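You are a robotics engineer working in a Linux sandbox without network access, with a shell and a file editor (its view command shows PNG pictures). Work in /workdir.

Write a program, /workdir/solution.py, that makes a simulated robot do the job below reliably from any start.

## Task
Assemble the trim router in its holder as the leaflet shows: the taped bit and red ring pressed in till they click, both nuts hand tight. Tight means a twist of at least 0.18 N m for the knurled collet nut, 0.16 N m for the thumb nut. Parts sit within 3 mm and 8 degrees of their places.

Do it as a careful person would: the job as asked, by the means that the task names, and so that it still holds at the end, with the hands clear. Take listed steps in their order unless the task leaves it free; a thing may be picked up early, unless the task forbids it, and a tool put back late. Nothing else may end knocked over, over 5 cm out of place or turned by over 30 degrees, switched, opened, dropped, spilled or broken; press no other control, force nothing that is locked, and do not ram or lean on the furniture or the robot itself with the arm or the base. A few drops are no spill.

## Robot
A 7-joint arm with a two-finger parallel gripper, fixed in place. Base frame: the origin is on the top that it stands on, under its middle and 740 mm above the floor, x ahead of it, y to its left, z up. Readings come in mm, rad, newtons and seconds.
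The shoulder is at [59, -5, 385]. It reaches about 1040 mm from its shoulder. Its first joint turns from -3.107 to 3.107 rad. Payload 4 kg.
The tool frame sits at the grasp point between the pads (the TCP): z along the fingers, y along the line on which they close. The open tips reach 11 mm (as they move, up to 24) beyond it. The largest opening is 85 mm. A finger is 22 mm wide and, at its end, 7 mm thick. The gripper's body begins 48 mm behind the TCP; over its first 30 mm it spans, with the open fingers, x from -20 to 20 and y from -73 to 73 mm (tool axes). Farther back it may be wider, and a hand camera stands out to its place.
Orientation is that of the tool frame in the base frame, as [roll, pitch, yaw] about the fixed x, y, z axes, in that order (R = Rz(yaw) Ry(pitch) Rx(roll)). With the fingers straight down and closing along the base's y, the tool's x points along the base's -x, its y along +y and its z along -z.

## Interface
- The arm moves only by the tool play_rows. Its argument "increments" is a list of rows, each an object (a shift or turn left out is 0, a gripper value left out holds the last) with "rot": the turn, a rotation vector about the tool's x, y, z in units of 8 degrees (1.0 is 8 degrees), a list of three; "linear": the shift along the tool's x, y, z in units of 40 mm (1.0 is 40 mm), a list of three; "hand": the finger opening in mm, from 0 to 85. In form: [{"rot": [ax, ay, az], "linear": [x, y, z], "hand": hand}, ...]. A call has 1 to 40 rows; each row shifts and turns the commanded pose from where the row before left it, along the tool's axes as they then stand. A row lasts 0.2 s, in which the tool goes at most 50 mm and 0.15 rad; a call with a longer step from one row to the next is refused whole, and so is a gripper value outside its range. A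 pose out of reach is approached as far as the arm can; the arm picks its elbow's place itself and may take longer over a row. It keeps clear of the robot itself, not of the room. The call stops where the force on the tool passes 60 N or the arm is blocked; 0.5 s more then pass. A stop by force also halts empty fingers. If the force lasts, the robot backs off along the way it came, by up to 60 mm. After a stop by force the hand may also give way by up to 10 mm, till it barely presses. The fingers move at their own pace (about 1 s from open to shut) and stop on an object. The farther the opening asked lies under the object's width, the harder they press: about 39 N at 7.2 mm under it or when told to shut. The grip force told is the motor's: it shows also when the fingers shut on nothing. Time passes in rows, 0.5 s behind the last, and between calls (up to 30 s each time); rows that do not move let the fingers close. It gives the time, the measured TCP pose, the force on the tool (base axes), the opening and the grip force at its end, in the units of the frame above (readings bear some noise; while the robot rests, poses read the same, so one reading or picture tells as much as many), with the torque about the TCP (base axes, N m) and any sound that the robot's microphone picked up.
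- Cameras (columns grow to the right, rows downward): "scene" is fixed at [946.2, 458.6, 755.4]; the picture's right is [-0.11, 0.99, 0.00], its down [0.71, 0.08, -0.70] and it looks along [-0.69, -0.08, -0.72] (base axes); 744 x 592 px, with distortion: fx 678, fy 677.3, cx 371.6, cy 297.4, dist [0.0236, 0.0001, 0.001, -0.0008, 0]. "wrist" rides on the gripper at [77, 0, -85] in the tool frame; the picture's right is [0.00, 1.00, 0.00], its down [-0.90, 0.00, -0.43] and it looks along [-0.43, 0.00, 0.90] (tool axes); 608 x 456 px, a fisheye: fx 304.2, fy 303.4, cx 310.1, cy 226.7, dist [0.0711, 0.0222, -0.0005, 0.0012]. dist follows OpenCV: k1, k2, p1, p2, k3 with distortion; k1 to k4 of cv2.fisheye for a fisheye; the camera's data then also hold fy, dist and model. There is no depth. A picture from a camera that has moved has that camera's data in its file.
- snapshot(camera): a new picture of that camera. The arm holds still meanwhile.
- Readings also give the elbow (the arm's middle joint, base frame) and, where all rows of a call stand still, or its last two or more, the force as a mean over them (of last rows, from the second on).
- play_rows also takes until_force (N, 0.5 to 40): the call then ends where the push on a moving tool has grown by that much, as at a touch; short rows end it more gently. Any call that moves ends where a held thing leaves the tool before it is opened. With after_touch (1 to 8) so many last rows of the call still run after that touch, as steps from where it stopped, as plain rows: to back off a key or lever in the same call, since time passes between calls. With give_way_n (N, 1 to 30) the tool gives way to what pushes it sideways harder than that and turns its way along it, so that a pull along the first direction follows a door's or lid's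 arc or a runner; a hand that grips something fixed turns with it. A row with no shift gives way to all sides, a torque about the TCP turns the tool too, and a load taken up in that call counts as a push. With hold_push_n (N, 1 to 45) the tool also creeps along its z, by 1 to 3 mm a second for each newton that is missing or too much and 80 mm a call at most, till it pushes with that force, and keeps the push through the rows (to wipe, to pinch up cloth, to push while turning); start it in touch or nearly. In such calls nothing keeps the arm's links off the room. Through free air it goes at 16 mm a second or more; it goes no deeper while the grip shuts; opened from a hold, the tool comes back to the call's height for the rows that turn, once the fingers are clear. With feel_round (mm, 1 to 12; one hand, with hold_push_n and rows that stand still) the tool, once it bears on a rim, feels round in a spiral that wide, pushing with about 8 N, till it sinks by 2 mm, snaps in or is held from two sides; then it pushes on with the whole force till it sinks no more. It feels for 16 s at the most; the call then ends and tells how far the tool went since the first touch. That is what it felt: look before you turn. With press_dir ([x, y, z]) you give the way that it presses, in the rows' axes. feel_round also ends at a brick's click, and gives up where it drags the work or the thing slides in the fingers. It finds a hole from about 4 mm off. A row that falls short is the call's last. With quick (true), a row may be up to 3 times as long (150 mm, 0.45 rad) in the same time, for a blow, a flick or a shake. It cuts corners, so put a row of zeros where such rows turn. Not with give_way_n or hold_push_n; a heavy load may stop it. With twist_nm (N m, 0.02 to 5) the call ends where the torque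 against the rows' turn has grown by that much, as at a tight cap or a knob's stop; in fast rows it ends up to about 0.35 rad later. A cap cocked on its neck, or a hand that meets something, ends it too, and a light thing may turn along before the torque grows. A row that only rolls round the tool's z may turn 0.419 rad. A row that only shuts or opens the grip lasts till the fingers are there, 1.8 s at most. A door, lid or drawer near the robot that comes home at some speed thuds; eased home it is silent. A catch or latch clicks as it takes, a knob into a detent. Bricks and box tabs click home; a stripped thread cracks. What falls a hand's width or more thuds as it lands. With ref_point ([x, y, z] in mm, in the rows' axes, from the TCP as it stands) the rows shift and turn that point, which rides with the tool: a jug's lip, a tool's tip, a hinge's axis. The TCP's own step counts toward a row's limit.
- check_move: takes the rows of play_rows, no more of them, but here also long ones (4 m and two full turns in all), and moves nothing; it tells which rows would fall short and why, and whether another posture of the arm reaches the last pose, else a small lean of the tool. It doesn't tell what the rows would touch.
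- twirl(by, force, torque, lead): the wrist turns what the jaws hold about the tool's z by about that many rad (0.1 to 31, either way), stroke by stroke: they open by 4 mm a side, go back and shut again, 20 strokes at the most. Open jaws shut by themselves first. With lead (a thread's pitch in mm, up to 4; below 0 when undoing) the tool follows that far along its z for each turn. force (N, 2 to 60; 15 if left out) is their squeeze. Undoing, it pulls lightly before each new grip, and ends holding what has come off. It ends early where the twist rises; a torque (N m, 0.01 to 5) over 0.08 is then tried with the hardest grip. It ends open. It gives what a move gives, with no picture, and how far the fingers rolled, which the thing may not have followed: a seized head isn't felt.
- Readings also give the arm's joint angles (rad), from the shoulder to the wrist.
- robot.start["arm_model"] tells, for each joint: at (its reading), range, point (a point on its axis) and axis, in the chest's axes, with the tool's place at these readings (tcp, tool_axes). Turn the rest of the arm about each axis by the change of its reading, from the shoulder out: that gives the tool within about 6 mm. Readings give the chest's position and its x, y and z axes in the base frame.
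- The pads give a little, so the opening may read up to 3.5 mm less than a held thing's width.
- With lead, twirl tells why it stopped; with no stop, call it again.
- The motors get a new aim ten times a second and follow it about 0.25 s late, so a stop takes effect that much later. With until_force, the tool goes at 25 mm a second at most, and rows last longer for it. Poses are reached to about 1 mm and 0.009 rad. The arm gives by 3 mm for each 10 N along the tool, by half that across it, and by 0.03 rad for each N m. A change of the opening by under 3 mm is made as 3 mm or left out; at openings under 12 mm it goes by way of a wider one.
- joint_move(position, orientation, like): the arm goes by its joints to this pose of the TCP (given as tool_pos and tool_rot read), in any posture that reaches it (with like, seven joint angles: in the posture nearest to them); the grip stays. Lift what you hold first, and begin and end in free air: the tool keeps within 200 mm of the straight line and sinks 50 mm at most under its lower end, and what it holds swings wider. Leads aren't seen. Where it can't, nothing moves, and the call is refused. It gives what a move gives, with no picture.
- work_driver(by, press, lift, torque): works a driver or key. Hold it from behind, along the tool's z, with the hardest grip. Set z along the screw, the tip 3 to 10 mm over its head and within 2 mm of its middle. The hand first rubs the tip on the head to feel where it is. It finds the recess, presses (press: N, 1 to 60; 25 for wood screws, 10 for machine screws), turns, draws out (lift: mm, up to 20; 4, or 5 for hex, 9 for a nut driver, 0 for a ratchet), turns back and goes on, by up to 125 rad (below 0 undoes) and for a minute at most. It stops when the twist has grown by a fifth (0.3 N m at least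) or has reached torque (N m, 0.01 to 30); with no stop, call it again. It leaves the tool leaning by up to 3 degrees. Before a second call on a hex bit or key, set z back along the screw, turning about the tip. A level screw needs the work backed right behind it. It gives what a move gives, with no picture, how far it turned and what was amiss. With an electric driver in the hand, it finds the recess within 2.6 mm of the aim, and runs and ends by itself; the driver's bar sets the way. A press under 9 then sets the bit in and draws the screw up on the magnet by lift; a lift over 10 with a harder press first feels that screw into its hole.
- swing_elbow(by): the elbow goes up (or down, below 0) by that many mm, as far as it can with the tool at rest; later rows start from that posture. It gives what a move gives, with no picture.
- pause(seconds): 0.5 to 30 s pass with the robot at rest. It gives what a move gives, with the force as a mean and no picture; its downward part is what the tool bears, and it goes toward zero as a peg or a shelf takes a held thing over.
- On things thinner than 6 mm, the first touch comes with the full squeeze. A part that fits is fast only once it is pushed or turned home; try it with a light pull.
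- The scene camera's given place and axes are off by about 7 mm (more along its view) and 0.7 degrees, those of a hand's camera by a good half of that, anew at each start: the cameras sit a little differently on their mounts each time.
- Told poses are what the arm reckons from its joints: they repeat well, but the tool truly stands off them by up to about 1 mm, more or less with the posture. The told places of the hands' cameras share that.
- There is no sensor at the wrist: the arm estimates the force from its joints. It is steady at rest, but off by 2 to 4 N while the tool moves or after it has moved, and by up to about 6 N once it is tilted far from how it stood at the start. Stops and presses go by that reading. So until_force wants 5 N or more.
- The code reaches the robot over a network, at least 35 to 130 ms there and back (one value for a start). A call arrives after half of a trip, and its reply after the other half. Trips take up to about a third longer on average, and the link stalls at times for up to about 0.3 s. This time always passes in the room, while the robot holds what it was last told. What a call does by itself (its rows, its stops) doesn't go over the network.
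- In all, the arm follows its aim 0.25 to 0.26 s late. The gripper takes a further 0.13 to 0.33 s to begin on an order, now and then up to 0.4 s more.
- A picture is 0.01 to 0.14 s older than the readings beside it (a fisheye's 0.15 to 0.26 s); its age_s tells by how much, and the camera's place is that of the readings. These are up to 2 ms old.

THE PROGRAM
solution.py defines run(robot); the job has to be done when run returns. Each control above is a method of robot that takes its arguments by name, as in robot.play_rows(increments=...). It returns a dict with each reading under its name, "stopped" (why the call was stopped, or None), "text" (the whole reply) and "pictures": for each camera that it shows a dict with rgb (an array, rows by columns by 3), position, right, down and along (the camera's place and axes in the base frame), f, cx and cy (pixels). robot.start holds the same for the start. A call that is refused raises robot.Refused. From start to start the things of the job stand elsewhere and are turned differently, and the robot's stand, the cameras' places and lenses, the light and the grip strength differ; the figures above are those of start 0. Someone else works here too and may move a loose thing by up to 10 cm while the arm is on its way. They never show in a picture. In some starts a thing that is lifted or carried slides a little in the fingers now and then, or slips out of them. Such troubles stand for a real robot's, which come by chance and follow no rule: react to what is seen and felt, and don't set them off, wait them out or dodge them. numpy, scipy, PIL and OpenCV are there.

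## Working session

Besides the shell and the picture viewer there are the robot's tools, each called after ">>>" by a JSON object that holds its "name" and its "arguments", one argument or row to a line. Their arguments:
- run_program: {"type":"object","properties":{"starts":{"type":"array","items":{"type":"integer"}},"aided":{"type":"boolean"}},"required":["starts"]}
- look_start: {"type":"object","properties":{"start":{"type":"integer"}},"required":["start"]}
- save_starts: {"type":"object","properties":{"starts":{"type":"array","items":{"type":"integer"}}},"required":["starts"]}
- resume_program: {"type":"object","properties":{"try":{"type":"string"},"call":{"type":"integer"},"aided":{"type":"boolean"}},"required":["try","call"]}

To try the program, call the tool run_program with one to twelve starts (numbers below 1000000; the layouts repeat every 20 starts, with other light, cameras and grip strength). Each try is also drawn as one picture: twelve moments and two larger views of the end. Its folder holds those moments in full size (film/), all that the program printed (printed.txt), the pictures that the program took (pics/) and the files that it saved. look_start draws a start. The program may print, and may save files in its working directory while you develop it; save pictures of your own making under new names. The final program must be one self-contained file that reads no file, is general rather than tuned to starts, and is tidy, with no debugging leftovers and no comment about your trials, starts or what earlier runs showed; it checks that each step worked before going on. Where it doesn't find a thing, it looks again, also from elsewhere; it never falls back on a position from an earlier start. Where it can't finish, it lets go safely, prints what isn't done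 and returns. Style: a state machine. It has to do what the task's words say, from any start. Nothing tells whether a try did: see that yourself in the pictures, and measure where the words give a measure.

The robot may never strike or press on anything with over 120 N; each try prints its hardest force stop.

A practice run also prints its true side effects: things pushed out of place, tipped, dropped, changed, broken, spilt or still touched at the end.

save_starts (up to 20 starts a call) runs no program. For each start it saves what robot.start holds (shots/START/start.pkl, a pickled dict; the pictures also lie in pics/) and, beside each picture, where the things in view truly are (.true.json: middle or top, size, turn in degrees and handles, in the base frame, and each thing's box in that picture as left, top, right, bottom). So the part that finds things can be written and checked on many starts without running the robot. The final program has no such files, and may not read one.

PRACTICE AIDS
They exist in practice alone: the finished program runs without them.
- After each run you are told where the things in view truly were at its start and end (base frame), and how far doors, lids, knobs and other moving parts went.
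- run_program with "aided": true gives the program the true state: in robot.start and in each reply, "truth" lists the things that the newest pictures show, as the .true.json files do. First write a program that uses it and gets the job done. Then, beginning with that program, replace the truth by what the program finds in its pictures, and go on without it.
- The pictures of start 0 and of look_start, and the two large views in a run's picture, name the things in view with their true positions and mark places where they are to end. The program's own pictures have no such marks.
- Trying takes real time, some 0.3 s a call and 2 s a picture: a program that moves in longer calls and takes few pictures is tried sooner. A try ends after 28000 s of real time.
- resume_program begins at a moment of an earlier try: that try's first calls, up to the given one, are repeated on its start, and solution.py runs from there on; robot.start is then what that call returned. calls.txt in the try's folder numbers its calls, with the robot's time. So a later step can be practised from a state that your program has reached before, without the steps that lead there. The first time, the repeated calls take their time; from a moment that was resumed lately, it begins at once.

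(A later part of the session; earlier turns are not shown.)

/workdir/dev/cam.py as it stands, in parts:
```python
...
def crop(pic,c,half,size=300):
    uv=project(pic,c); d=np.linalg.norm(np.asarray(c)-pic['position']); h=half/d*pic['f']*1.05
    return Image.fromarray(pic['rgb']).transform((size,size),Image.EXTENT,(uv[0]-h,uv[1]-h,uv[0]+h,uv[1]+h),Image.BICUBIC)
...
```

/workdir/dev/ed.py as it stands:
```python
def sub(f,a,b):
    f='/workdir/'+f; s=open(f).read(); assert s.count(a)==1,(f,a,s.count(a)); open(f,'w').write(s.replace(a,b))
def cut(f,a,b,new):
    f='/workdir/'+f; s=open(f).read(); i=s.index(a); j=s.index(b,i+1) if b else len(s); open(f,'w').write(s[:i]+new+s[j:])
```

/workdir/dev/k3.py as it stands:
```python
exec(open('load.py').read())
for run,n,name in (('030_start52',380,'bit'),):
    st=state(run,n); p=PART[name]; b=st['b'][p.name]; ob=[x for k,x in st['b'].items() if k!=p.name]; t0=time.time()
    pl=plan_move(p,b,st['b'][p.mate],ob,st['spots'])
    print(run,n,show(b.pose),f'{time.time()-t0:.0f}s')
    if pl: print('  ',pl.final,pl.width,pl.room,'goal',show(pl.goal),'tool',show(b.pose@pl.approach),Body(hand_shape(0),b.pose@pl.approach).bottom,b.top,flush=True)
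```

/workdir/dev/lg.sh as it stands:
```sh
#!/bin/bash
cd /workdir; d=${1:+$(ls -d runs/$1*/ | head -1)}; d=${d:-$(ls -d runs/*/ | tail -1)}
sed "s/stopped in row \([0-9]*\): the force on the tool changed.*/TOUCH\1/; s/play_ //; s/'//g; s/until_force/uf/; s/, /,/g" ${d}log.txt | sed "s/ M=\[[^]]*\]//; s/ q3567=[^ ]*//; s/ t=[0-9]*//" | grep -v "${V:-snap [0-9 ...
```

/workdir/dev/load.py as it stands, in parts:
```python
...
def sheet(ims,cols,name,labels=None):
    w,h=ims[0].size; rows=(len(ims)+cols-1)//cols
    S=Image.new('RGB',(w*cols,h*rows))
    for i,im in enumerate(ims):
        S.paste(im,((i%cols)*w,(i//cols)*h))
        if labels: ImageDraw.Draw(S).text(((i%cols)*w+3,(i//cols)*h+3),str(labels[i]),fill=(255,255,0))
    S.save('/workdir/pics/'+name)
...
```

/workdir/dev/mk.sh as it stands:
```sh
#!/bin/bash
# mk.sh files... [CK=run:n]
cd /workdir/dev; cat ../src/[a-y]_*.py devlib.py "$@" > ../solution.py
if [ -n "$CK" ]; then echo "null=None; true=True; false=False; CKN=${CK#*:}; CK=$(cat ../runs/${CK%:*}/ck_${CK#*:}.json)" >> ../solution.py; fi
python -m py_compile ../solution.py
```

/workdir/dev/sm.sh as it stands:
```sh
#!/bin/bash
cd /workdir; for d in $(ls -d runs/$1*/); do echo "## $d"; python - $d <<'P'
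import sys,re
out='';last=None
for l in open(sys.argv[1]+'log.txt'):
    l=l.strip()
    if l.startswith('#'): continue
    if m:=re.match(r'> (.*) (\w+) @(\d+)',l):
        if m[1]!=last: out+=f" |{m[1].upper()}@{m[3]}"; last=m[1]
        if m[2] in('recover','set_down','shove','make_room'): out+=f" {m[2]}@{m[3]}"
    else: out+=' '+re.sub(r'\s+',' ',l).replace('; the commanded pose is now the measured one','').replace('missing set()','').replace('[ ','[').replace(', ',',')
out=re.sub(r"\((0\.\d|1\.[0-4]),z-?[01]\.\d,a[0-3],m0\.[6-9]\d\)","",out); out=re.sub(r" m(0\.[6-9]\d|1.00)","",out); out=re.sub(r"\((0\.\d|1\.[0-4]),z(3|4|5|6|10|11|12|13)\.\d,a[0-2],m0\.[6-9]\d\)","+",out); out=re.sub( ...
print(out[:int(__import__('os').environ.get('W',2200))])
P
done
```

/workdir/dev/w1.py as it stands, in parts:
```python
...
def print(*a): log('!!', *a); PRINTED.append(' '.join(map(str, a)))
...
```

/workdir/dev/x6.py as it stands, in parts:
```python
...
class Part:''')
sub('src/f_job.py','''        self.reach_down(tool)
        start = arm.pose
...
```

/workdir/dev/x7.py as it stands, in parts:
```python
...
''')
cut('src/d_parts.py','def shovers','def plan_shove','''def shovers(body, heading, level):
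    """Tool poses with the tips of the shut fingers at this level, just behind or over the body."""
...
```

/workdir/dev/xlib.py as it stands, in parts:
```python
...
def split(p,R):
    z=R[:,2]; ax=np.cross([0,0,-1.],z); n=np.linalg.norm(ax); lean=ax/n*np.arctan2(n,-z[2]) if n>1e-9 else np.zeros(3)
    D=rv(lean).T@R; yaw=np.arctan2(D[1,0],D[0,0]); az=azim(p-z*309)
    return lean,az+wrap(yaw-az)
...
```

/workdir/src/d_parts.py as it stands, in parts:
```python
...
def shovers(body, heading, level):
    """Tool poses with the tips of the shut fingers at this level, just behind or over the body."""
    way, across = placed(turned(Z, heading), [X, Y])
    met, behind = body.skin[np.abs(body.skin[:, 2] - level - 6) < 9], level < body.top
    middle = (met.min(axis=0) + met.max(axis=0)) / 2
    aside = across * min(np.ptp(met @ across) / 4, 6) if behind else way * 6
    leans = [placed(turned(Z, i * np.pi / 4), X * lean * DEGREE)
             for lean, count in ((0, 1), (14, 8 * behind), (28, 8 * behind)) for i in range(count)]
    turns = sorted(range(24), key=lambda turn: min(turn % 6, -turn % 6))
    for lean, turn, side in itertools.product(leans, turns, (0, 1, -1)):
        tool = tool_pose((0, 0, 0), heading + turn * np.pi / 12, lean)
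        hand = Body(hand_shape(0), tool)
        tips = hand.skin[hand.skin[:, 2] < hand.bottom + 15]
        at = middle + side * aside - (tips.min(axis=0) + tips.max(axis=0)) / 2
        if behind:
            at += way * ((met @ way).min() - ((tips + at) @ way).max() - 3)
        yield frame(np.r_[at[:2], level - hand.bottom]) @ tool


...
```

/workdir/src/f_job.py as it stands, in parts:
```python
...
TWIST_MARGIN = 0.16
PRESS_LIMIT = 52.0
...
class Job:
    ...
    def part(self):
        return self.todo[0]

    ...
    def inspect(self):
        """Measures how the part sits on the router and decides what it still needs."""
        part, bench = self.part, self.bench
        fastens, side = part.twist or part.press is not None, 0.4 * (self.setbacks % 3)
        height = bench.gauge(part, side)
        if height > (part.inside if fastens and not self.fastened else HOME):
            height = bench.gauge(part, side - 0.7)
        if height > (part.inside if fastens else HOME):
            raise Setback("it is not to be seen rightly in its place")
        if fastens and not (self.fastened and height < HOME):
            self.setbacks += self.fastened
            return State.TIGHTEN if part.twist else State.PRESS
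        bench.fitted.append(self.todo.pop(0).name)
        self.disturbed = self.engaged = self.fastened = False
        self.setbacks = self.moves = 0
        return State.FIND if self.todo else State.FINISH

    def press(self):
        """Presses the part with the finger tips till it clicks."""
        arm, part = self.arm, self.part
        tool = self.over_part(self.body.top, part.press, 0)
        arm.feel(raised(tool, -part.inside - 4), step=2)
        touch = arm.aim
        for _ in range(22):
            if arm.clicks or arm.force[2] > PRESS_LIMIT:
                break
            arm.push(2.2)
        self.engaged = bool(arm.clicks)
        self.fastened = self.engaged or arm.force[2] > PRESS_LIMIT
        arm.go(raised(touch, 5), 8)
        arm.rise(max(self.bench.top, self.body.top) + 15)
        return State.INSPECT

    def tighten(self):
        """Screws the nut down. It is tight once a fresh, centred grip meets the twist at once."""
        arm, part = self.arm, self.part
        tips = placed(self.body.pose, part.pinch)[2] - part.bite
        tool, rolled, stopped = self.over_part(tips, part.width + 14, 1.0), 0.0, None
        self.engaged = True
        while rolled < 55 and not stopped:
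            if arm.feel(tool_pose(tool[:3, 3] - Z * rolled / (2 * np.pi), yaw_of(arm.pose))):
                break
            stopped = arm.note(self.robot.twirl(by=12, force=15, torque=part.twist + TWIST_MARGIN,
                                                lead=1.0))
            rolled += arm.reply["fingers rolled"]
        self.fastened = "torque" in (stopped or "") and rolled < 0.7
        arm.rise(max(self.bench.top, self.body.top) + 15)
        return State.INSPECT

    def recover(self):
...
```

```bash
cd /workdir/dev; ./sm.sh 032; V="snap" ./lg.sh 032 | sed -n '/> fence pick/,/> fence find/p' | head -18; cat > x8.py <<'E'
from ed import *
sub('src/d_parts.py','''    aside = across * min(np.ptp(met @ across) / 4, 6) if behind else way * 6
''','''    asides = (np.outer((0, 1, -1), across * min(np.ptp(met @ across) / 4, 6)) if behind
              else np.outer((0, 4, 8), way))
''')
sub('src/d_parts.py','for lean, turn, side in itertools.product(leans, turns, (0, 1, -1)):','for lean, turn, aside in itertools.product(leans, turns, asides):')
sub('src/d_parts.py','middle + side * aside -','middle + aside -')
E
python x8.py;  sed -i "s/for run,n,name in .*/for run,n,name in (('031_start52',389,'bit'),('031_start52',398,'bit')):/" k3.py; timeout 550 python k3.py
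```

```text
## runs/032_start49/
 |FENCE@397 t90/90 l0 set_down@420 |THUMB NUT@465 + |@518 !! The router is assembled.
> fence pick @412
  #413 {n: 30} p=[360.0,637.3,69.0] F=[0.6,2.6,-1.0] w=84.8/0.1  
  #415 {n: 1,hand: 24.0} p=[359.9,637.4,68.9] F=[0.8,2.6,-1.0] w=24.3/0.1  
  #416 {n: 2} p=[360.3,636.7,52.0] F=[1.2,1.3,-1.3] w=24.3/0.1  
  #417 {uf: 6.0,n: 4} p=[360.3,637.1,44.2] F=[-0.1,1.7,-0.7] w=24.3/0.1  
  #418 {uf: 6.0,n: 2} p=[360.6,636.5,41.3] F=[0.5,3.4,-0.6] w=24.3/0.1  
  #419 {n: 1,hand: 5.0} p=[360.7,636.6,41.5] F=[0.5,3.5,-0.6] w=14.1/35.9  
  #420 {n: 3} p=[360.6,637.0,76.1] F=[0.0,2.8,-1.3] w=14.1/36.1  
> fence set_down @420
  #421 {n: 10} p=[359.3,620.0,70.6] F=[-1.0,0.5,-1.3] w=14.1/36.8  
  #422 {n: 10} p=[355.7,597.7,71.2] F=[-0.8,2.5,-2.5] w=14.1/35.7  
  #423 {n: 10} p=[350.3,574.8,76.3] F=[1.4,2.8,-2.6] w=14.1/35.7  
  #424 {n: 10} p=[342.7,551.9,89.9] F=[1.3,2.0,-2.3] w=14.1/36.0  
  #425 {n: 10} p=[333.7,532.0,108.1] F=[1.0,2.8,-4.3] w=14.1/35.9  
  #426 {n: 3} p=[333.7,532.0,108.2] F=[1.1,2.9,-4.6] w=14.1/36.6  
  #427 {uf: 6.0,n: 16} p=[333.8,532.1,49.6] F=[-0.4,2.3,-3.9] w=14.1/35.6  
  #428 {uf: 6.0,n: 10} p=[334.0,531.6,35.3] F=[0.4,3.4,-2.0] w=14.1/36.6 TOUCH10
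  #429 {n: 1,hand: 24.0} p=[334.0,531.6,35.1] F=[0.4,3.6,-1.9] w=24.0/0.1  
031_start52 389 [327.77 296.16   3.05] yaw -78.68 tilt 84.30 52s
   False 0 0 goal [365.27 231.21   3.05] yaw -78.68 tilt 84.30 tool [338.98 253.18  39.48] yaw -90.00 tilt 180.00 15.039661760740671 13.53966176074067
031_start52 398 [353.6  292.34   3.04] yaw -123.09 tilt 84.30 55s
   False 0 0 goal [373.01 219.9    3.04] yaw -123.09 tilt 84.30 tool [335.59 253.81  39.47] yaw -90.00 tilt 180.00 15.032865585687286 13.532865585687281
```

```bash
cd /workdir; cat src/[a-y]_*.py > solution.py; python -m py_compile solution.py; awk 'length>100' solution.py; wc -l solution.py
```

```text
1999 solution.py
```

>>> {"name": "run_program", "arguments": {
  "starts": [100,101,102]
}}

```text
start 100: the program ran to its end; ended at 1029 s after 416 calls; force stops 0; side effects: none; picture: runs/033_start100/film.png
truly, at the start (base frame, mm): brass collet middle [145.0, 387.0, 12.0], turned -104.0 degrees; depth collar middle [185.0, 333.0, 7.0], turned -114.0 degrees; trimmer base middle [412.0, 620.0, 59.0], turned 113.0 degrees; sole plate middle [519.0, 473.0, 19.0], turned 70.0 degrees; edge fence middle [196.0, 574.0, 7.0], turned 88.0 degrees; knurled collet nut middle [287.0, 345.0, 9.0], turned 101.0 degrees; taped groove bit middle [348.0, 398.0, 6.0], turned 99.0 degrees; insert ring middle [550.0, 557.0, 19.0], turned 70.0 degrees; thumb nut middle [389.0, 501.0, 8.0], turned -175.0 degrees
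truly, at the end (base frame, mm): depth collar middle [272.0, 463.0, 88.0], turned 43.0 degrees; trimmer base middle [284.0, 474.0, 154.0], turned 43.0 degrees; sole plate middle [283.0, 474.0, 184.0], turned 43.0 degrees; edge fence middle [312.0, 500.0, 194.0], turned 44.0 degrees; knurled collet nut middle [272.0, 463.0, 161.0], turned 20.0 degrees; taped groove bit middle [272.0, 463.0, 167.0], turned -60.0 degrees; insert ring middle [273.0, 464.0, 184.0], turned 147.0 degrees; thumb nut middle [312.0, 500.0, 209.0], turned -89.0 degrees; trimmer motor middle [272.0, 463.0, 84.0], turned 44.0 degrees; ribbed rest middle [530.0, 501.0, 8.0], turned 70.0 degrees; shank block middle [216.0, 251.0, 9.0], turned 45.0 degrees; leaflet middle [-74.0, 393.0, 133.0], turned 56.0 degrees
collet, find: things round it were moved
The router is assembled.

start 101: the program ran to its end; ended at 1434 s after 613 calls; force stops 0; side effects: none; picture: runs/033_start101/film.png
truly, at the start (base frame, mm): brass collet middle [493.0, -128.0, 12.0], turned 54.0 degrees; depth collar middle [274.0, -41.0, 7.0], turned 35.0 degrees; trimmer base middle [506.0, -569.0, 59.0], turned 142.0 degrees; sole plate middle [359.0, -399.0, 19.0], turned -28.0 degrees; edge fence middle [580.0, -228.0, 7.0], turned -94.0 degrees; knurled collet nut middle [284.0, -164.0, 9.0], turned 92.0 degrees; taped groove bit middle [361.0, -270.0, 6.0], turned 179.0 degrees; insert ring middle [439.0, -440.0, 19.0], turned -28.0 degrees; thumb nut middle [602.0, -479.0, 8.0], turned 84.0 degrees; trimmer motor middle [428.0, -237.0, 84.0], turned -45.0 degrees; ribbed rest middle [385.0, -413.0, 8.0], turned -28.0 degrees; shank block middle [216.0, -180.0, 9.0], turned -45.0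 degrees
truly, at the end (base frame, mm): depth collar middle [428.0, -237.0, 88.0], turned -49.0 degrees; trimmer base middle [439.0, -249.0, 154.0], turned -48.0 degrees; sole plate middle [439.0, -249.0, 184.0], turned -48.0 degrees; edge fence middle [464.0, -277.0, 193.0], turned 132.0 degrees; knurled collet nut middle [428.0, -237.0, 161.0], turned 93.0 degrees; taped groove bit middle [428.0, -237.0, 167.0], turned -121.0 degrees; insert ring middle [429.0, -238.0, 185.0], turned -19.0 degrees; thumb nut middle [465.0, -278.0, 208.0], turned 148.0 degrees; trimmer motor middle [428.0, -237.0, 84.0], turned -47.0 degrees; ribbed rest middle [385.0, -413.0, 8.0], turned -28.0 degrees; shank block middle [216.0, -180.0, 9.0], turned -45.0 degrees; leaflet middle [386.0, 97.0, 133.0], turned -44.0 degrees
collet nut, pick: it has moved
bit, seat: it does not go in
fence, carry: the move ended early (stopped in row 5: the held thing left the tool; the commanded pose is now the measured one)
The router is assembled.

start 102: the program ran to its end; ended at 969 s after 381 calls; force stops 0; side effects: none; picture: runs/033_start102/film.png
truly, at the start (base frame, mm): brass collet middle [484.0, -267.0, 12.0], turned -44.0 degrees; depth collar middle [376.0, -191.0, 7.0], turned 35.0 degrees; trimmer base middle [589.0, -494.0, 59.0], turned 161.0 degrees; sole plate middle [402.0, -458.0, 19.0], turned -42.0 degrees; edge fence middle [562.0, -229.0, 7.0], turned 59.0 degrees; knurled collet nut middle [253.0, -386.0, 9.0], turned 97.0 degrees; taped groove bit middle [324.0, -263.0, 6.0], turned -58.0 degrees; insert ring middle [469.0, -518.0, 19.0], turned -42.0 degrees; thumb nut middle [335.0, -370.0, 8.0], turned -164.0 degrees; trimmer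 motor middle [428.0, -308.0, 84.0], turned -45.0 degrees; shank block middle [216.0, -251.0, 9.0], turned -45.0 degrees; ribbed rest middle [424.0, -478.0, 8.0], turned -42.0 degrees
truly, at the end (base frame, mm): depth collar middle [428.0, -307.0, 88.0], turned -48.0 degrees; trimmer base middle [438.0, -319.0, 154.0], turned -49.0 degrees; sole plate middle [438.0, -319.0, 184.0], turned -48.0 degrees; edge fence middle [464.0, -348.0, 194.0], turned 131.0 degrees; knurled collet nut middle [428.0, -307.0, 161.0], turned 111.0 degrees; taped groove bit middle [428.0, -307.0, 167.0], turned -137.0 degrees; insert ring middle [428.0, -308.0, 184.0], turned -34.0 degrees; thumb nut middle [464.0, -348.0, 209.0], turned 168.0 degrees; trimmer motor middle [428.0, -307.0, 84.0], turned -46.0 degrees; ribbed rest middle [424.0, -478.0, 8.0], turned -42.0 degrees; shank block middle [216.0, -251.0, 9.0], turned -45.0 degrees; leaflet middle [385.0, 70.0, 133.0], turned -45.0 degrees
The router is assembled.
```

```bash
cd /workdir; ls runs | tail -5; cat src/[a-y]_*.py | cmp - solution.py && echo same; ls runs/033_start101; head -c 600 runs/033_start101/calls.txt; grep -c . runs/033_start101/calls.txt
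```

```text
031_start52
032_start49
033_start100
033_start101
033_start102
same
calls.txt
film
film.png
pics
printed.txt
solution.py
1 2.9 s play_rows
2 3.0 s snapshot
3 6.3 s play_rows
4 6.4 s snapshot
5 10.0 s play_rows
6 10.1 s snapshot
7 13.8 s play_rows
8 13.9 s snapshot
9 17.5 s play_rows
10 17.6 s snapshot
11 19.9 s swing_elbow
12 23.3 s play_rows
13 23.4 s snapshot
14 26.9 s play_rows
15 27.0 s snapshot
16 30.4 s play_rows
17 30.6 s snapshot
18 34.2 s play_rows
19 34.2 s snapshot
20 38.3 s play_rows
21 38.3 s snapshot
22 58.2 s play_rows
23 58.3 s snapshot
24 65.0 s play_rows
25 65.1 s snapshot
26 66.9 s play_rows
27 67.8 s play_rows
28 69.2 s play_rows
29 70.2 s play_rows
30 71.6 s play_rows
31 72.7 s play_rows
32 613
```

View /workdir/runs/033_start101/film.png

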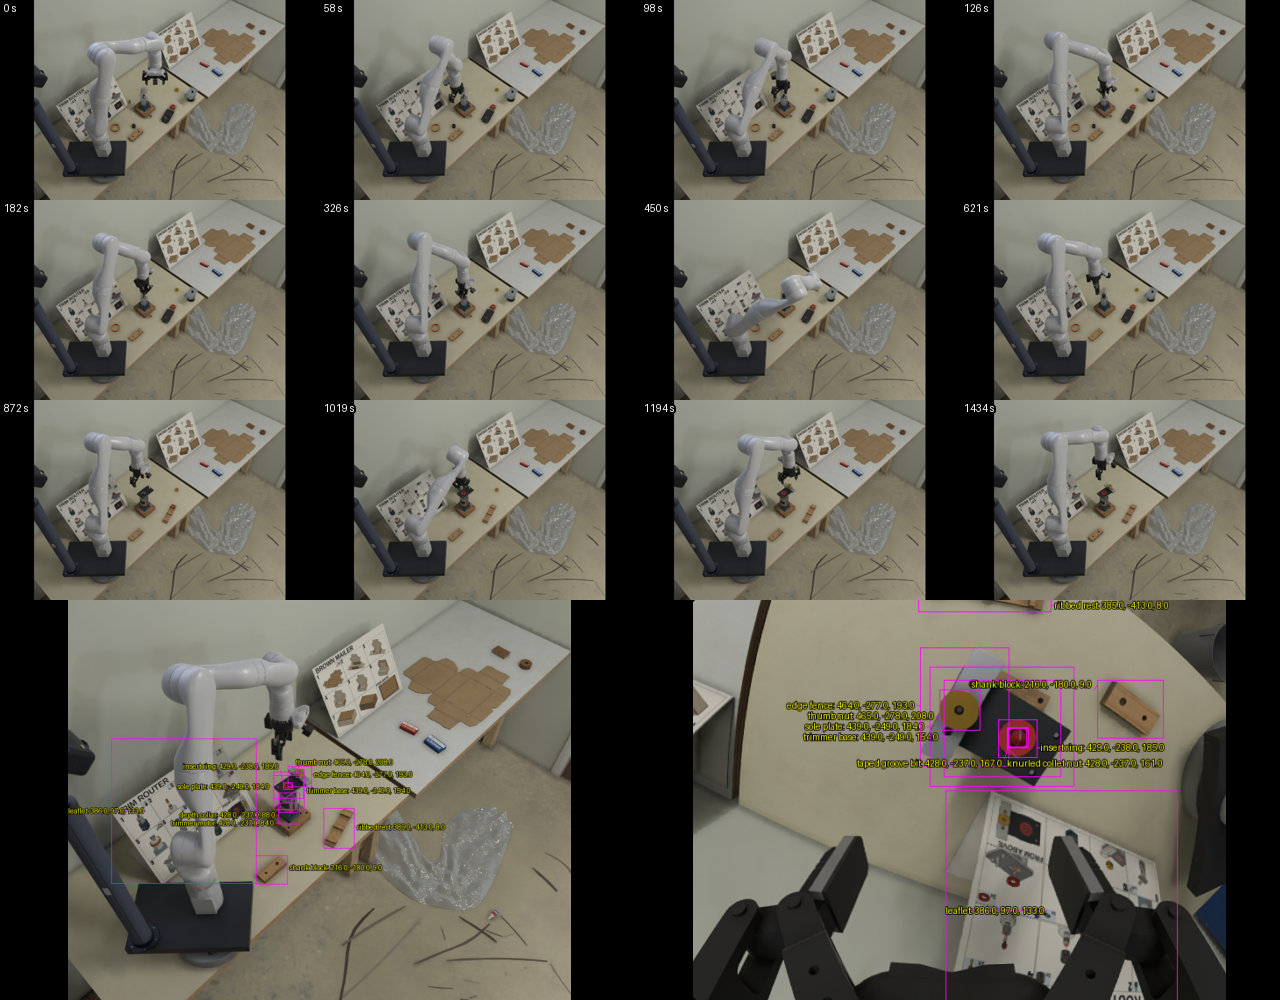

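```bash
cd /workdir; grep -h "twirl" runs/032_start49/log.txt runs/031_start52/log.txt | cut -c1-420; grep -h "heard" runs/031_start52/log.txt | cut -c1-260; ls runs/033_start101/pics | head -8; ls runs/033_start101/pics | wc -l; awk '{print $1,$4}' runs/033_start101/calls.txt | awk '{if($2!=p){if(p)printf "%s x%d @%d, ",substr(p,1,4),n,s; p=$2;n=0;s=$1} n++}' | cut -c1-2500
```

```text
  #495 twirl {'by': 12, 'force': 15, 'torque': 0.32, 'lead': 1.0} t=1083 p=[309.6, 430.6, 229.4] F=[1.8, 2.3, -1.3] M=[-0.38, 0.14, 0.04] w=38.7/0.1 q3567=0.2,-0.2,0.9,-1.5  {'fingers rolled': 12.008, 'strokes': 5}
  #497 twirl {'by': 12, 'force': 15, 'torque': 0.32, 'lead': 1.0} t=1144 p=[310.3, 430.3, 228.9] F=[-0.8, 3.0, -1.0] M=[-0.43, -0.11, 0.09] w=39.0/0.0 q3567=0.0,-0.0,0.9,-1.0  {'fingers rolled': 12.008, 'strokes': 6}
  #499 twirl {'by': 12, 'force': 15, 'torque': 0.32, 'lead': 1.0} t=1195 p=[311.5, 429.9, 227.7] F=[0.3, 2.1, -0.1] M=[-0.42, -0.02, 0.13] w=39.0/0.2 q3567=0.9,-0.6,1.1,-3.1  {'fingers rolled': 12.008, 'strokes': 5}
  #501 twirl {'by': 12, 'force': 15, 'torque': 0.32, 'lead': 1.0} t=1223 p=[313.1, 428.2, 226.3] F=[0.7, 2.5, -2.7] M=[-0.44, -0.08, 0.07] w=39.0/0.2 q3567=0.3,-0.2,0.9,-1.4 the twist at the wrist rose to the torque asked for {'fingers rolled': 1.676, 'strokes': 3}
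  #512 twirl {'by': 12, 'force': 15, 'torque': 0.32, 'lead': 1.0} t=1254 p=[312.8, 428.6, 225.7] F=[1.4, 0.9, -0.5] M=[-0.2, 0.22, 0.13] w=39.7/0.1 q3567=-0.3,0.2,0.9,0.7 the twist at the wrist rose to the torque asked for {'fingers rolled': 0.035, 'strokes': 2}
  #768 twirl {'by': 12, 'force': 15, 'torque': 0.32, 'lead': 1.0} t=1804 p=[673.6, 136.4, 231.3] F=[-0.2, 0.5, -1.1] M=[-0.21, 0.13, 0.19] w=39.2/0.0 q3567=0.3,-0.2,1.3,-1.4  {'fingers rolled': 12.008, 'strokes': 5}
  #770 twirl {'by': 12, 'force': 15, 'torque': 0.32, 'lead': 1.0} t=1865 p=[673.4, 136.8, 230.7] F=[-0.3, 1.1, -2.2] M=[-0.19, -0.15, 0.1] w=39.6/0.0 q3567=0.2,-0.1,1.2,-0.9  {'fingers rolled': 12.008, 'strokes': 6}
  #772 twirl {'by': 12, 'force': 15, 'torque': 0.32, 'lead': 1.0} t=1926 p=[673.0, 136.1, 228.2] F=[0.0, 0.4, -0.4] M=[-0.03, 0.27, 0.21] w=39.6/0.1 q3567=0.0,-0.0,1.2,-0.4  {'fingers rolled': 12.008, 'strokes': 6}
  #774 twirl {'by': 12, 'force': 15, 'torque': 0.32, 'lead': 1.0} t=1944 p=[672.6, 132.6, 226.2] F=[0.3, -0.1, -3.0] M=[0.02, 0.14, 0.08] w=39.6/0.0 q3567=0.3,-0.2,1.2,-1.4 the twist at the wrist rose to the torque asked for {'fingers rolled': 2.007, 'strokes': 3}
  #785 twirl {'by': 12, 'force': 15, 'torque': 0.32, 'lead': 1.0} t=1974 p=[674.4, 129.7, 225.7] F=[-0.7, -1.0, -2.3] M=[0.17, 0.02, 0.18] w=39.6/0.0 q3567=-0.2,0.2,1.2,0.8 the twist at the wrist rose to the torque asked for {'fingers rolled': 0.035, 'strokes': 2}
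  #526 play_ {'n': 2} t=1320 p=[622.1, 134.3, 213.3] F=[0.0, 0.7, 12.7] M=[-0.14, 0.28, 0.23] w=0.0/25.6 q3567=-0.1,0.1,1.1,-0.1  {'heard': 'snap'}
  #662 play_ {'n': 2} t=1540 p=[620.9, 135.2, 211.2] F=[-5.3, 0.6, 17.8] M=[-0.31, 0.23, 0.11] w=18.0/0.3 q3567=-0.0,0.0,1.0,-0.0  {'heard': 'snap'}
000_scene.json
000_scene.png
000_wrist.json
000_wrist.png
002_wrist.json
002_wrist.png
005_wrist.json
005_wrist.png
278
play x1 @1, snap x1 @2, play x1 @3, snap x1 @4, play x1 @5, snap x1 @6, play x1 @7, snap x1 @8, play x1 @9, snap x1 @10, swin x1 @11, play x1 @12, snap x1 @13, play x1 @14, snap x1 @15, play x1 @16, snap x1 @17, play x1 @18, snap x1 @19, play x1 @20, snap x1 @21, play x1 @22, snap x1 @23, play x1 @24, snap x1 @25, play x13 @26, snap x1 @39, play x1 @40, snap x1 @41, play x1 @42, snap x1 @43, play x1 @44, snap x1 @45, play x1 @46, snap x1 @47, play x6 @48, snap x1 @54, play x1 @55, snap x1 @56, play x1 @57, snap x1 @58, play x6 @59, snap x1 @65, play x1 @66, snap x1 @67, play x1 @68, snap x1 @69, play x1 @70, snap x1 @71, play x2 @72, snap x1 @74, play x1 @75, snap x1 @76, play x1 @77, snap x1 @78, play x1 @79, snap x1 @80, play x1 @81, snap x1 @82, play x6 @83, snap x1 @89, play x1 @90, snap x1 @91, play x1 @92, snap x1 @93, play x24 @94, snap x1 @118, play x1 @119, snap x1 @120, play x4 @121, twir x1 @125, play x1 @126, twir x1 @127, play x3 @128, snap x1 @131, play x1 @132, snap x1 @133, play x4 @134, twir x1 @138, play x3 @139, snap x1 @142, play x1 @143, snap x1 @144, play x1 @145, snap x1 @146, play x1 @147, snap x1 @148, play x14 @149, snap x1 @163, play x1 @164, snap x1 @165, play x1 @166, snap x1 @167, play x1 @168, snap x1 @169, play x3 @170, snap x1 @173, play x6 @174, snap x1 @180, play x2 @181, swin x1 @183, play x2 @184, swin x1 @186, play x1 @187,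 snap x1 @188, play x1 @189, snap x1 @190, play x33 @191, swin x1 @224, play x9 @225, swin x1 @234, play x3 @235, snap x1 @238, play x1 @239, snap x1 @240, play x1 @241, snap x1 @242, play x1 @243, snap x1 @244, play x2 @245, snap x1 @247, play x6 @248, snap x1 @254, play x4 @255, swin x1 @259, play x1 @260, snap x1 @261, play x1 @262, snap x1 @263, play x11 @264, snap x1 @275, play x1 @276, snap x1 @277, play x18 @278, snap x1 @296, play x1 @297, snap x1 @298, play x1 @299, snap x1 @300, play x1 @301, snap x1 @302, play x14 @303, snap x1 @317, play x1 @318, snap x1 @319, play x1 @320, snap x1 @321, play x1 @322, snap x1 @323, play x1 @324, snap x1 @325, play x6 @326, snap x1 @332, play x1 @333, snap x1 @334, play x1 @335, snap x1 @336, play x6 @337, snap x1 @343, play x1 @344, snap x1 @345, play x1 @346, snap x1 @347, play x1 @348, snap x1 @349, play x13 @350, snap x1 @363, play x1 @364, snap x1 @365, play x1 @366, snap x1 @367, play x1 @368, snap x1 @369, play x1 @370, snap x1 @371, play x6 @372, snap x1 @378, play x2 @379, snap x1 @381, play x1 @382, snap x1 @383, play x6 @384, snap x1 @390, play 
```

```bash
cd /workdir/dev; cat > k6.py <<'E'
exec(open('load.py').read())
fs=sorted(glob.glob('/workdir/runs/033_start101/pics/*_wrist.png'))
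calls=[int(l.split()[0]) for l in open('/workdir/runs/033_start101/calls.txt') if 'snapshot' in l]
fs=fs[1:]; print(len(fs),len(calls))
ims=[]
for n in (180,188,190,254,261,263):
    f=fs[calls.index(n)]; ims.append(Image.open(f).crop((230,190,390,350)).resize((400,400),Image.BICUBIC))
sheet(ims,3,'a.png',(180,188,190,254,261,263))
E
python k6.py; sed -n 186,226p ../runs/033_start101/calls.txt | awk '{printf "%s ",$2}'
```

```text
137 137
451.3 453.1 453.1 454.1 454.2 455.2 457.1 458.0 459.6 460.5 462.1 463.0 464.6 465.5 467.0 468.0 469.6 470.5 472.0 473.0 474.5 475.5 476.9 477.9 479.4 480.4 481.9 482.9 484.4 485.4 486.9 487.9 489.3 490.2 491.7 492.7 494.2 495.2 496.6 499.1 501.7 
```

View /workdir/pics/a.png

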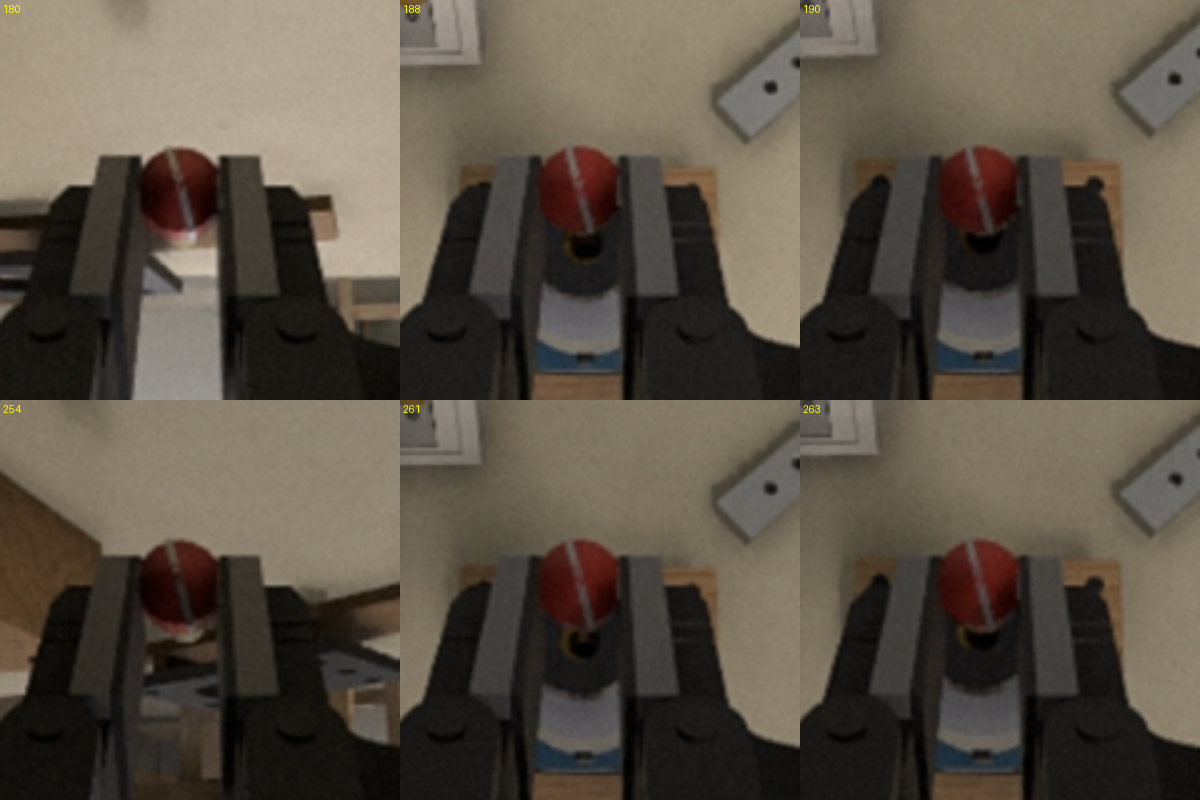

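```bash
cd /workdir/dev; cat > x9.py <<'E'
from ed import *
sub('src/f_job.py','''        self.fastened = self.engaged or arm.force[2] > PRESS_LIMIT
''','''        self.fastened = self.engaged or arm.force[2] > PRESS_LIMIT
        print(f"{part.name}: " + ("clicked" if arm.clicks else f"no click at {arm.force[2]:.0f} N"))
''')
sub('src/f_job.py','''        self.engaged = True
        while rolled''','''        self.engaged, twist = True, part.twist + TWIST_MARGIN
        while rolled''')
sub('src/f_job.py','''self.robot.twirl(by=12, force=15, torque=part.twist + TWIST_MARGIN,
                                                lead=1.0))''','''self.robot.twirl(by=12, force=15, torque=twist, lead=1.0))''')
sub('src/f_job.py','''and rolled < 0.7
''','''and rolled < 0.7
        if self.fastened:
            print(f"{part.name}: tight at {twist:.2f} N m")
''')
E
python x9.py; awk 'length>100' ../src/*.py; ./mk.sh w1.py inj.py
```

```text
(no output)
```

>>> {"name": "run_program", "arguments": {
  "starts": [60,64,68,71,75,78],
  "aided": true
}}

```text
start 60: the program ran to its end; ended at 1295 s after 548 calls; force stops 0; side effects: none; picture: runs/034_start60/film.png
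truly, at the start (base frame, mm): brass collet middle [145.0, 387.0, 12.0], turned -104.0 degrees; depth collar middle [185.0, 333.0, 7.0], turned -114.0 degrees; trimmer base middle [412.0, 620.0, 59.0], turned 113.0 degrees; sole plate middle [519.0, 473.0, 19.0], turned 70.0 degrees; edge fence middle [196.0, 574.0, 7.0], turned 88.0 degrees; knurled collet nut middle [287.0, 345.0, 9.0], turned 101.0 degrees; taped groove bit middle [348.0, 398.0, 6.0], turned 99.0 degrees; insert ring middle [550.0, 557.0, 19.0], turned 70.0 degrees; thumb nut middle [389.0, 501.0, 8.0], turned -175.0 degrees; trimmer motor middle [272.0, 463.0, 84.0], turned 45.0 degrees; ribbed rest middle [530.0, 501.0, 8.0], turned 70.0 degrees; shank block middle [216.0, 251.0, 9.0], turned 45.0 degrees
truly, at the end (base frame, mm): depth collar middle [272.0, 463.0, 88.0], turned 42.0 degrees; trimmer base middle [284.0, 474.0, 154.0], turned 42.0 degrees; sole plate middle [284.0, 474.0, 184.0], turned 42.0 degrees; edge fence middle [312.0, 500.0, 194.0], turned 42.0 degrees; knurled collet nut middle [272.0, 463.0, 161.0], turned 16.0 degrees; taped groove bit middle [272.0, 463.0, 167.0], turned -62.0 degrees; insert ring middle [273.0, 464.0, 184.0], turned 142.0 degrees; thumb nut middle [312.0, 499.0, 209.0], turned -83.0 degrees; trimmer motor middle [272.0, 463.0, 84.0], turned 44.0 degrees; ribbed rest middle [530.0, 501.0, 8.0], turned 70.0 degrees; shank block middle [216.0, 251.0, 9.0], turned 45.0 degrees; leaflet middle [-74.0, 393.0, 133.0], turned 56.0 degrees
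The router is assembled.

start 64: the program ran to its end; ended at 993 s after 395 calls; force stops 0; side effects: none; picture: runs/034_start64/film.png
truly, at the start (base frame, mm): brass collet middle [659.0, -93.0, 12.0], turned -77.0 degrees; depth collar middle [326.0, -51.0, 7.0], turned 152.0 degrees; trimmer base middle [653.0, 191.0, 59.0], turned 168.0 degrees; sole plate middle [583.0, -15.0, 19.0], turned -3.0 degrees; edge fence middle [795.0, 17.0, 7.0], turned -122.0 degrees; knurled collet nut middle [429.0, 6.0, 9.0], turned 150.0 degrees; taped groove bit middle [463.0, -65.0, 6.0], turned -109.0 degrees; insert ring middle [672.0, -20.0, 19.0], turned -3.0 degrees; thumb nut middle [682.0, 327.0, 8.0], turned 160.0 degrees; trimmer motor middle [520.0, 135.0, 84.0], turned 0.0 degrees; ribbed rest middle [612.0, -17.0, 8.0], turned -3.0 degrees; shank block middle [330.0, 25.0, 9.0], turned 0.0 degrees
truly, at the end (base frame, mm): depth collar middle [520.0, 136.0, 88.0], turned -3.0 degrees; trimmer base middle [535.0, 135.0, 154.0], turned -2.0 degrees; sole plate middle [536.0, 134.0, 184.0], turned -2.0 degrees; edge fence middle [574.0, 133.0, 194.0], turned -2.0 degrees; knurled collet nut middle [520.0, 135.0, 161.0], turned 143.0 degrees; taped groove bit middle [520.0, 135.0, 167.0], turned -80.0 degrees; insert ring middle [521.0, 135.0, 184.0], turned 90.0 degrees; thumb nut middle [574.0, 133.0, 209.0], turned 116.0 degrees; trimmer motor middle [520.0, 135.0, 84.0], turned -1.0 degrees; ribbed rest middle [612.0, -17.0, 8.0], turned -3.0 degrees; leaflet middle [291.0, 343.0, 133.0], turned 11.0 degrees; shank block middle [330.0, 25.0, 9.0], turned 0.0 degrees
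The router is assembled.

start 68: the program ran to its end; ended at 2526 s after 1170 calls; force stops 0; side effects: none; picture: runs/034_start68/film.png
truly, at the start (base frame, mm): brass collet middle [146.0, -233.0, 12.0], turned -139.0 degrees; depth collar middle [-104.0, -355.0, 7.0], turned 100.0 degrees; trimmer base middle [203.0, -516.0, 59.0], turned 42.0 degrees; sole plate middle [-24.0, -585.0, 19.0], turned -91.0 degrees; edge fence middle [89.0, -661.0, 7.0], turned -141.0 degrees; knurled collet nut middle [26.0, -264.0, 9.0], turned 70.0 degrees; taped groove bit middle [50.0, -480.0, 6.0], turned -84.0 degrees; insert ring middle [-26.0, -675.0, 19.0], turned -91.0 degrees; thumb nut middle [108.0, -548.0, 8.0], turned 123.0 degrees; leaflet middle [294.0, -184.0, 133.0], turned -93.0 degrees; trimmer motor middle [85.0, -370.0, 84.0], turned -90.0 degrees
truly, at the end (base frame, mm): depth collar middle [85.0, -370.0, 88.0], turned -92.0 degrees; trimmer base middle [84.0, -385.0, 154.0], turned -94.0 degrees; sole plate middle [84.0, -386.0, 184.0], turned -93.0 degrees; edge fence middle [81.0, -423.0, 194.0], turned 86.0 degrees; knurled collet nut middle [85.0, -370.0, 161.0], turned 57.0 degrees; taped groove bit middle [85.0, -370.0, 168.0], turned -123.0 degrees; insert ring middle [85.0, -371.0, 184.0], turned -78.0 degrees; thumb nut middle [81.0, -424.0, 209.0], turned 93.0 degrees; trimmer motor middle [85.0, -370.0, 84.0], turned -92.0 degrees; leaflet middle [294.0, -184.0, 133.0], turned -93.0 degrees; shank block middle [-25.0, -180.0, 9.0], turned -90.0 degrees; ribbed rest middle [-24.0, -615.0, 8.0], turned -91.0 degrees
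The router is assembled.

start 71: the program ran to its end; ended at 1020 s after 402 calls; force stops 0; side effects: none; picture: runs/034_start71/film.png
truly, at the start (base frame, mm): brass collet middle [360.0, -196.0, 12.0], turned 147.0 degrees; depth collar middle [447.0, -49.0, 7.0], turned -3.0 degrees; trimmer base middle [748.0, 16.0, 59.0], turned 149.0 degrees; sole plate middle [763.0, -158.0, 19.0], turned -23.0 degrees; edge fence middle [878.0, 33.0, 7.0], turned -28.0 degrees; knurled collet nut middle [620.0, 83.0, 9.0], turned -103.0 degrees; taped groove bit middle [676.0, -158.0, 6.0], turned -34.0 degrees; insert ring middle [846.0, -193.0, 19.0], turned -23.0 degrees; thumb nut middle [615.0, -176.0, 8.0], turned 78.0 degrees; leaflet middle [350.0, 218.0, 133.0], turned 4.0 degrees; trimmer motor middle [570.0, -15.0, 84.0], turned 0.0 degrees
truly, at the end (base frame, mm): depth collar middle [570.0, -15.0, 88.0], turned -2.0 degrees; trimmer base middle [586.0, -16.0, 154.0], turned -3.0 degrees; sole plate middle [585.0, -16.0, 184.0], turned -3.0 degrees; edge fence middle [623.0, -18.0, 194.0], turned 178.0 degrees; knurled collet nut middle [570.0, -15.0, 161.0], turned 161.0 degrees; taped groove bit middle [570.0, -15.0, 168.0], turned -107.0 degrees; insert ring middle [571.0, -15.0, 184.0], turned -38.0 degrees; thumb nut middle [624.0, -18.0, 209.0], turned 64.0 degrees; trimmer motor middle [570.0, -15.0, 84.0], turned -2.0 degrees; leaflet middle [350.0, 218.0, 133.0], turned 4.0 degrees; ribbed rest middle [790.0, -170.0, 8.0], turned -23.0 degrees; shank block middle [380.0, -125.0, 9.0], turned 0.0 degrees
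The router is assembled.

start 75: the program ran to its end; ended at 1082 s after 441 calls; force stops 0; side effects: none; picture: runs/034_start75/film.png
truly, at the start (base frame, mm): brass collet middle [373.0, -263.0, 12.0], turned 122.0 degrees; depth collar middle [307.0, -283.0, 7.0], turned 40.0 degrees; trimmer base middle [510.0, -439.0, 59.0], turned 74.0 degrees; sole plate middle [411.0, -576.0, 19.0], turned -30.0 degrees; edge fence middle [553.0, -593.0, 7.0], turned 55.0 degrees; knurled collet nut middle [261.0, -337.0, 9.0], turned -66.0 degrees; taped groove bit middle [483.0, -313.0, 6.0], turned -3.0 degrees; insert ring middle [489.0, -621.0, 19.0], turned -30.0 degrees; thumb nut middle [315.0, -187.0, 8.0], turned -71.0 degrees; trimmer motor middle [392.0, -343.0, 84.0], turned -45.0 degrees; shank block middle [180.0, -286.0, 9.0], turned -45.0 degrees
truly, at the end (base frame, mm): depth collar middle [392.0, -343.0, 88.0], turned -48.0 degrees; trimmer base middle [403.0, -355.0, 154.0], turned -47.0 degrees; sole plate middle [403.0, -355.0, 184.0], turned -47.0 degrees; edge fence middle [430.0, -383.0, 194.0], turned -48.0 degrees; knurled collet nut middle [392.0, -343.0, 161.0], turned -44.0 degrees; taped groove bit middle [392.0, -343.0, 167.0], turned -136.0 degrees; insert ring middle [393.0, -344.0, 184.0], turned 12.0 degrees; thumb nut middle [430.0, -383.0, 208.0], turned -120.0 degrees; trimmer motor middle [392.0, -343.0, 84.0], turned -47.0 degrees; ribbed rest middle [437.0, -591.0, 8.0], turned -30.0 degrees; shank block middle [180.0, -286.0, 9.0], turned -45.0 degrees; leaflet middle [372.0, 22.0, 133.0], turned -44.0 degrees
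The router is assembled.

start 78: the program ran to its end; ended at 1158 s after 474 calls; force stops 0; side effects: none; picture: runs/034_start78/film.png
truly, at the start (base frame, mm): brass collet middle [240.0, 591.0, 12.0], turned 167.0 degrees; depth collar middle [336.0, 299.0, 7.0], turned 6.0 degrees; trimmer base middle [345.0, 613.0, 59.0], turned -44.0 degrees; sole plate middle [494.0, 518.0, 19.0], turned 50.0 degrees; edge fence middle [456.0, 740.0, 7.0], turned -38.0 degrees; knurled collet nut middle [217.0, 326.0, 9.0], turned 109.0 degrees; taped groove bit middle [385.0, 489.0, 6.0], turned 51.0 degrees; insert ring middle [551.0, 587.0, 19.0], turned 50.0 degrees; thumb nut middle [415.0, 419.0, 8.0], turned -53.0 degrees; trimmer motor middle [272.0, 463.0, 84.0], turned 45.0 degrees; shank block middle [216.0, 251.0, 9.0], turned 45.0 degrees
truly, at the end (base frame, mm): depth collar middle [272.0, 463.0, 88.0], turned 43.0 degrees; trimmer base middle [283.0, 474.0, 154.0], turned 44.0 degrees; sole plate middle [283.0, 474.0, 184.0], turned 44.0 degrees; edge fence middle [311.0, 501.0, 194.0], turned 43.0 degrees; knurled collet nut middle [272.0, 463.0, 161.0], turned 59.0 degrees; taped groove bit middle [272.0, 463.0, 168.0], turned -91.0 degrees; insert ring middle [273.0, 464.0, 184.0], turned 96.0 degrees; thumb nut middle [311.0, 501.0, 209.0], turned -67.0 degrees; trimmer motor middle [272.0, 463.0, 84.0], turned 44.0 degrees; ribbed rest middle [519.0, 544.0, 8.0], turned 50.0 degrees; shank block middle [216.0, 251.0, 9.0], turned 45.0 degrees; leaflet middle [-35.0, 356.0, 133.0], turned 34.0 degrees
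The router is assembled.
```

```bash
cd /workdir/dev; W=3600 ./sm.sh 034 | sed 's/the move ended early/early/g; s/it is not to be seen rightly in its place/NOTRIGHT/g'
```

```text
## runs/034_start60/
 |COLLET@0 m0.58 |COLLET NUT@45 T[[272.0,463.0,164.0] y37 t0] !! collet nut,carry: early (INJ z215) recover@57 (0.3,z2.7,a0,m0.80) !! collet nut: tight at 0.34 N m |BIT@86 m0.52 T[[347.0,398.0,6.0] y106 t84] !! bit,pick: early (stopped in row 3: the held thing left the tool) recover@98 m0.52 T[[278.0,367.0,6.0] y-163 t84] !! bit,carry: early (stopped in row 8: the held thing left the tool) recover@130 m0.45 r3 l0 set_down@158 m0.59 + !! bit: clicked |COLLAR@228 T[[234.0,332.0,7.0] y50 t0] !! collar,carry: early (INJ z187) recover@241 |BASE@280 (0.7,z-0.2,a1,m0.58) |SOLE PLATE@305 = grip 85 shift [-0.15 0.05 1.71] pitch -0.3 m 0.73 true [0.5 -0.4 1. ] t 0 0 |RING@330 l8 set_down@340 (0.9,z2.4,a2,m0.87) !! ring: clicked |FENCE@396 T[[198.0,612.0,12.0] y-70 t90] !! fence,carry: early (stopped in row 5: the held thing left the tool) recover@408 t90/90 l0 T[[189.0,637.0,7.0] y-61 t180] !! fence,pick: early (stopped in row 3: the held thing left the tool) recover@433 t0/180 |THUMB NUT@473 r2 l0 set_down@483 + !! thumb nut: tight at 0.32 N m |@547 !! The router is assembled.
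## runs/034_start64/
 |COLLET@0 |COLLET NUT@45 + !! collet nut: tight at 0.34 N m |BIT@94 m0.59 r5 + !! bit: clicked |COLLAR@151 |BASE@176 |SOLE PLATE@201 |RING@226 T[[632.0,38.0,54.0] y1 t0] !! ring,carry: early (INJ z256) recover@239 ERR51 !! ring: clicked |FENCE@294 l8 set_down@304 |THUMB NUT@341 + !! thumb nut: tight at 0.32 N m |@394 !! The router is assembled.
## runs/034_start68/
 |COLLET@0 |COLLET NUT@45 T[[-52.0,-277.0,9.0] y86 t180] !! collet nut,carry: early (stopped in row 5: the held thing left the tool) recover@58 t180/180 l36 set_down@85 t90/90 l36 set_down@119 t180/180 l36 set_down@152 t90/90 l36 set_down@187 t180/180 l36 set_down@220 t90/90 l36 set_down@254 t180/179 l36 set_down@285 t90/90 l36 set_down@319 t180/180 l36 set_down@355 t90/90 l36 set_down@390 t180/180 l36 set_down@424 t90/90 l36 T[[-70.0,-450.0,13.0] y-93 t90] !! collet nut,pick: early (stopped in row 3: the held thing left the tool) recover@459 t90/90 l36 set_down@488 t180/180 l36 set_down@523 t90/90 l36 set_down@558 t180/180 l36 set_down@593 T[[-112.0,-457.0,13.0] y-125 t90] !! collet nut,set_down: early (stopped in row 5: the held thing left the tool) recover@599 t90/90 l36 set_down@631 T[[-58.0,-487.0,13.0] y-164 t90] !! collet nut,set_down: early (stopped in row 7: the held thing left the tool) recover@633 t90/90 l36 set_down@661 T[[1.0,-445.0,9.0] y-116 t0] !! collet nut,carry: early (stopped in row 6: the held thing left the tool) recover@693 T[[-20.0,-442.0,13.0] y-99 t90] !! collet nut,pick: early (stopped in row 3: the held thing left the tool) recover@718 t90/90 l36 set_down@746 + !! collet nut: tight at 0.34 N m |BIT@815 m0.59 l0 set_down@826 m0.55 + !! bit: clicked (0.6,z2.1,a1,m0.66) |COLLAR@897 |BASE@924 T[[205.0,-520.0,59.0] y40 t0] !! base,pick: early (stopped in row 3: the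 held thing left the tool) recover@934 |SOLE PLATE@974 T[[85.0,-385.0,184.0] y-90 t0] !! sole plate,carry: early (INJ z253) recover@987 |RING@992 !! ring: clicked |FENCE@1035 T[[82.0,-464.0,7.0] y-97 t0] !! fence,carry: early (stopped in row 11: the held thing left the tool) recover@1048 (0.4,z0.5,a1,m0.17) T[[82.0,-464.0,7.0] y-97 t0] !! fence,inspect: NOTRIGHT recover@1058 r2 l38 set_down@1077 |THUMB NUT@1116 + !! thumb nut: tight at 0.32 N m |@1169 !! The router is assembled.
## runs/034_start71/
 |COLLET@0 T[[570.0,-15.0,156.0] y170 t0] !! collet,carry: early (INJ z221) recover@33 |COLLET NUT@38 + !! collet nut: tight at 0.34 N m |BIT@86 m0.55 r4 l0 set_down@96 + !! bit: clicked |COLLAR@159 |BASE@183 |SOLE PLATE@208 |RING@233 l20 set_down@243 !! ring: clicked |FENCE@296 l34 set_down@308 |THUMB NUT@349 (1.7,z5.2,a0,m0.84) !! thumb nut: tight at 0.32 N m |@401 !! The router is assembled.
## runs/034_start75/
 |COLLET@0 T[[373.0,-263.0,12.0] y122 t0] !! collet,find: it was not in its place recover@23 r3 l0 set_down@46 |COLLET NUT@83 + !! collet nut: tight at 0.34 N m |BIT@131 m0.55 r3 l8 set_down@141 m0.52 + !! bit: clicked |COLLAR@203 |BASE@227 |SOLE PLATE@252 |RING@277 l8 set_down@287 !! ring: clicked |FENCE@341 r6 l14 set_down@351 |THUMB NUT@388 + !! thumb nut: tight at 0.32 N m (2.3,z-0.3,a1,m0.80) |@440 !! The router is assembled.
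## runs/034_start78/
 |COLLET@0 |COLLET NUT@45 + !! collet nut: tight at 0.34 N m |BIT@93 r4 l8 set_down@103 m0.59 + !! bit: clicked (0.3,z0.9,a0,m0.55) |COLLAR@171 |BASE@196 |SOLE PLATE@221 T[[452.0,522.0,13.0] y56 t21] !! sole plate,carry: early (INJ z72) recover@233 t22/21 l21 T[[464.0,517.0,13.0] y70 t20] !! sole plate,pick: the fingers missed it recover@256 t20/19 l20 set_down@275 |RING@311 l14 set_down@321 (0.5,z2.1,a1,m0.84) !! ring: clicked |FENCE@375 l26 set_down@385 |THUMB NUT@421 + !! thumb nut: tight at 0.32 N m |@473 !! The router is assembled.
```

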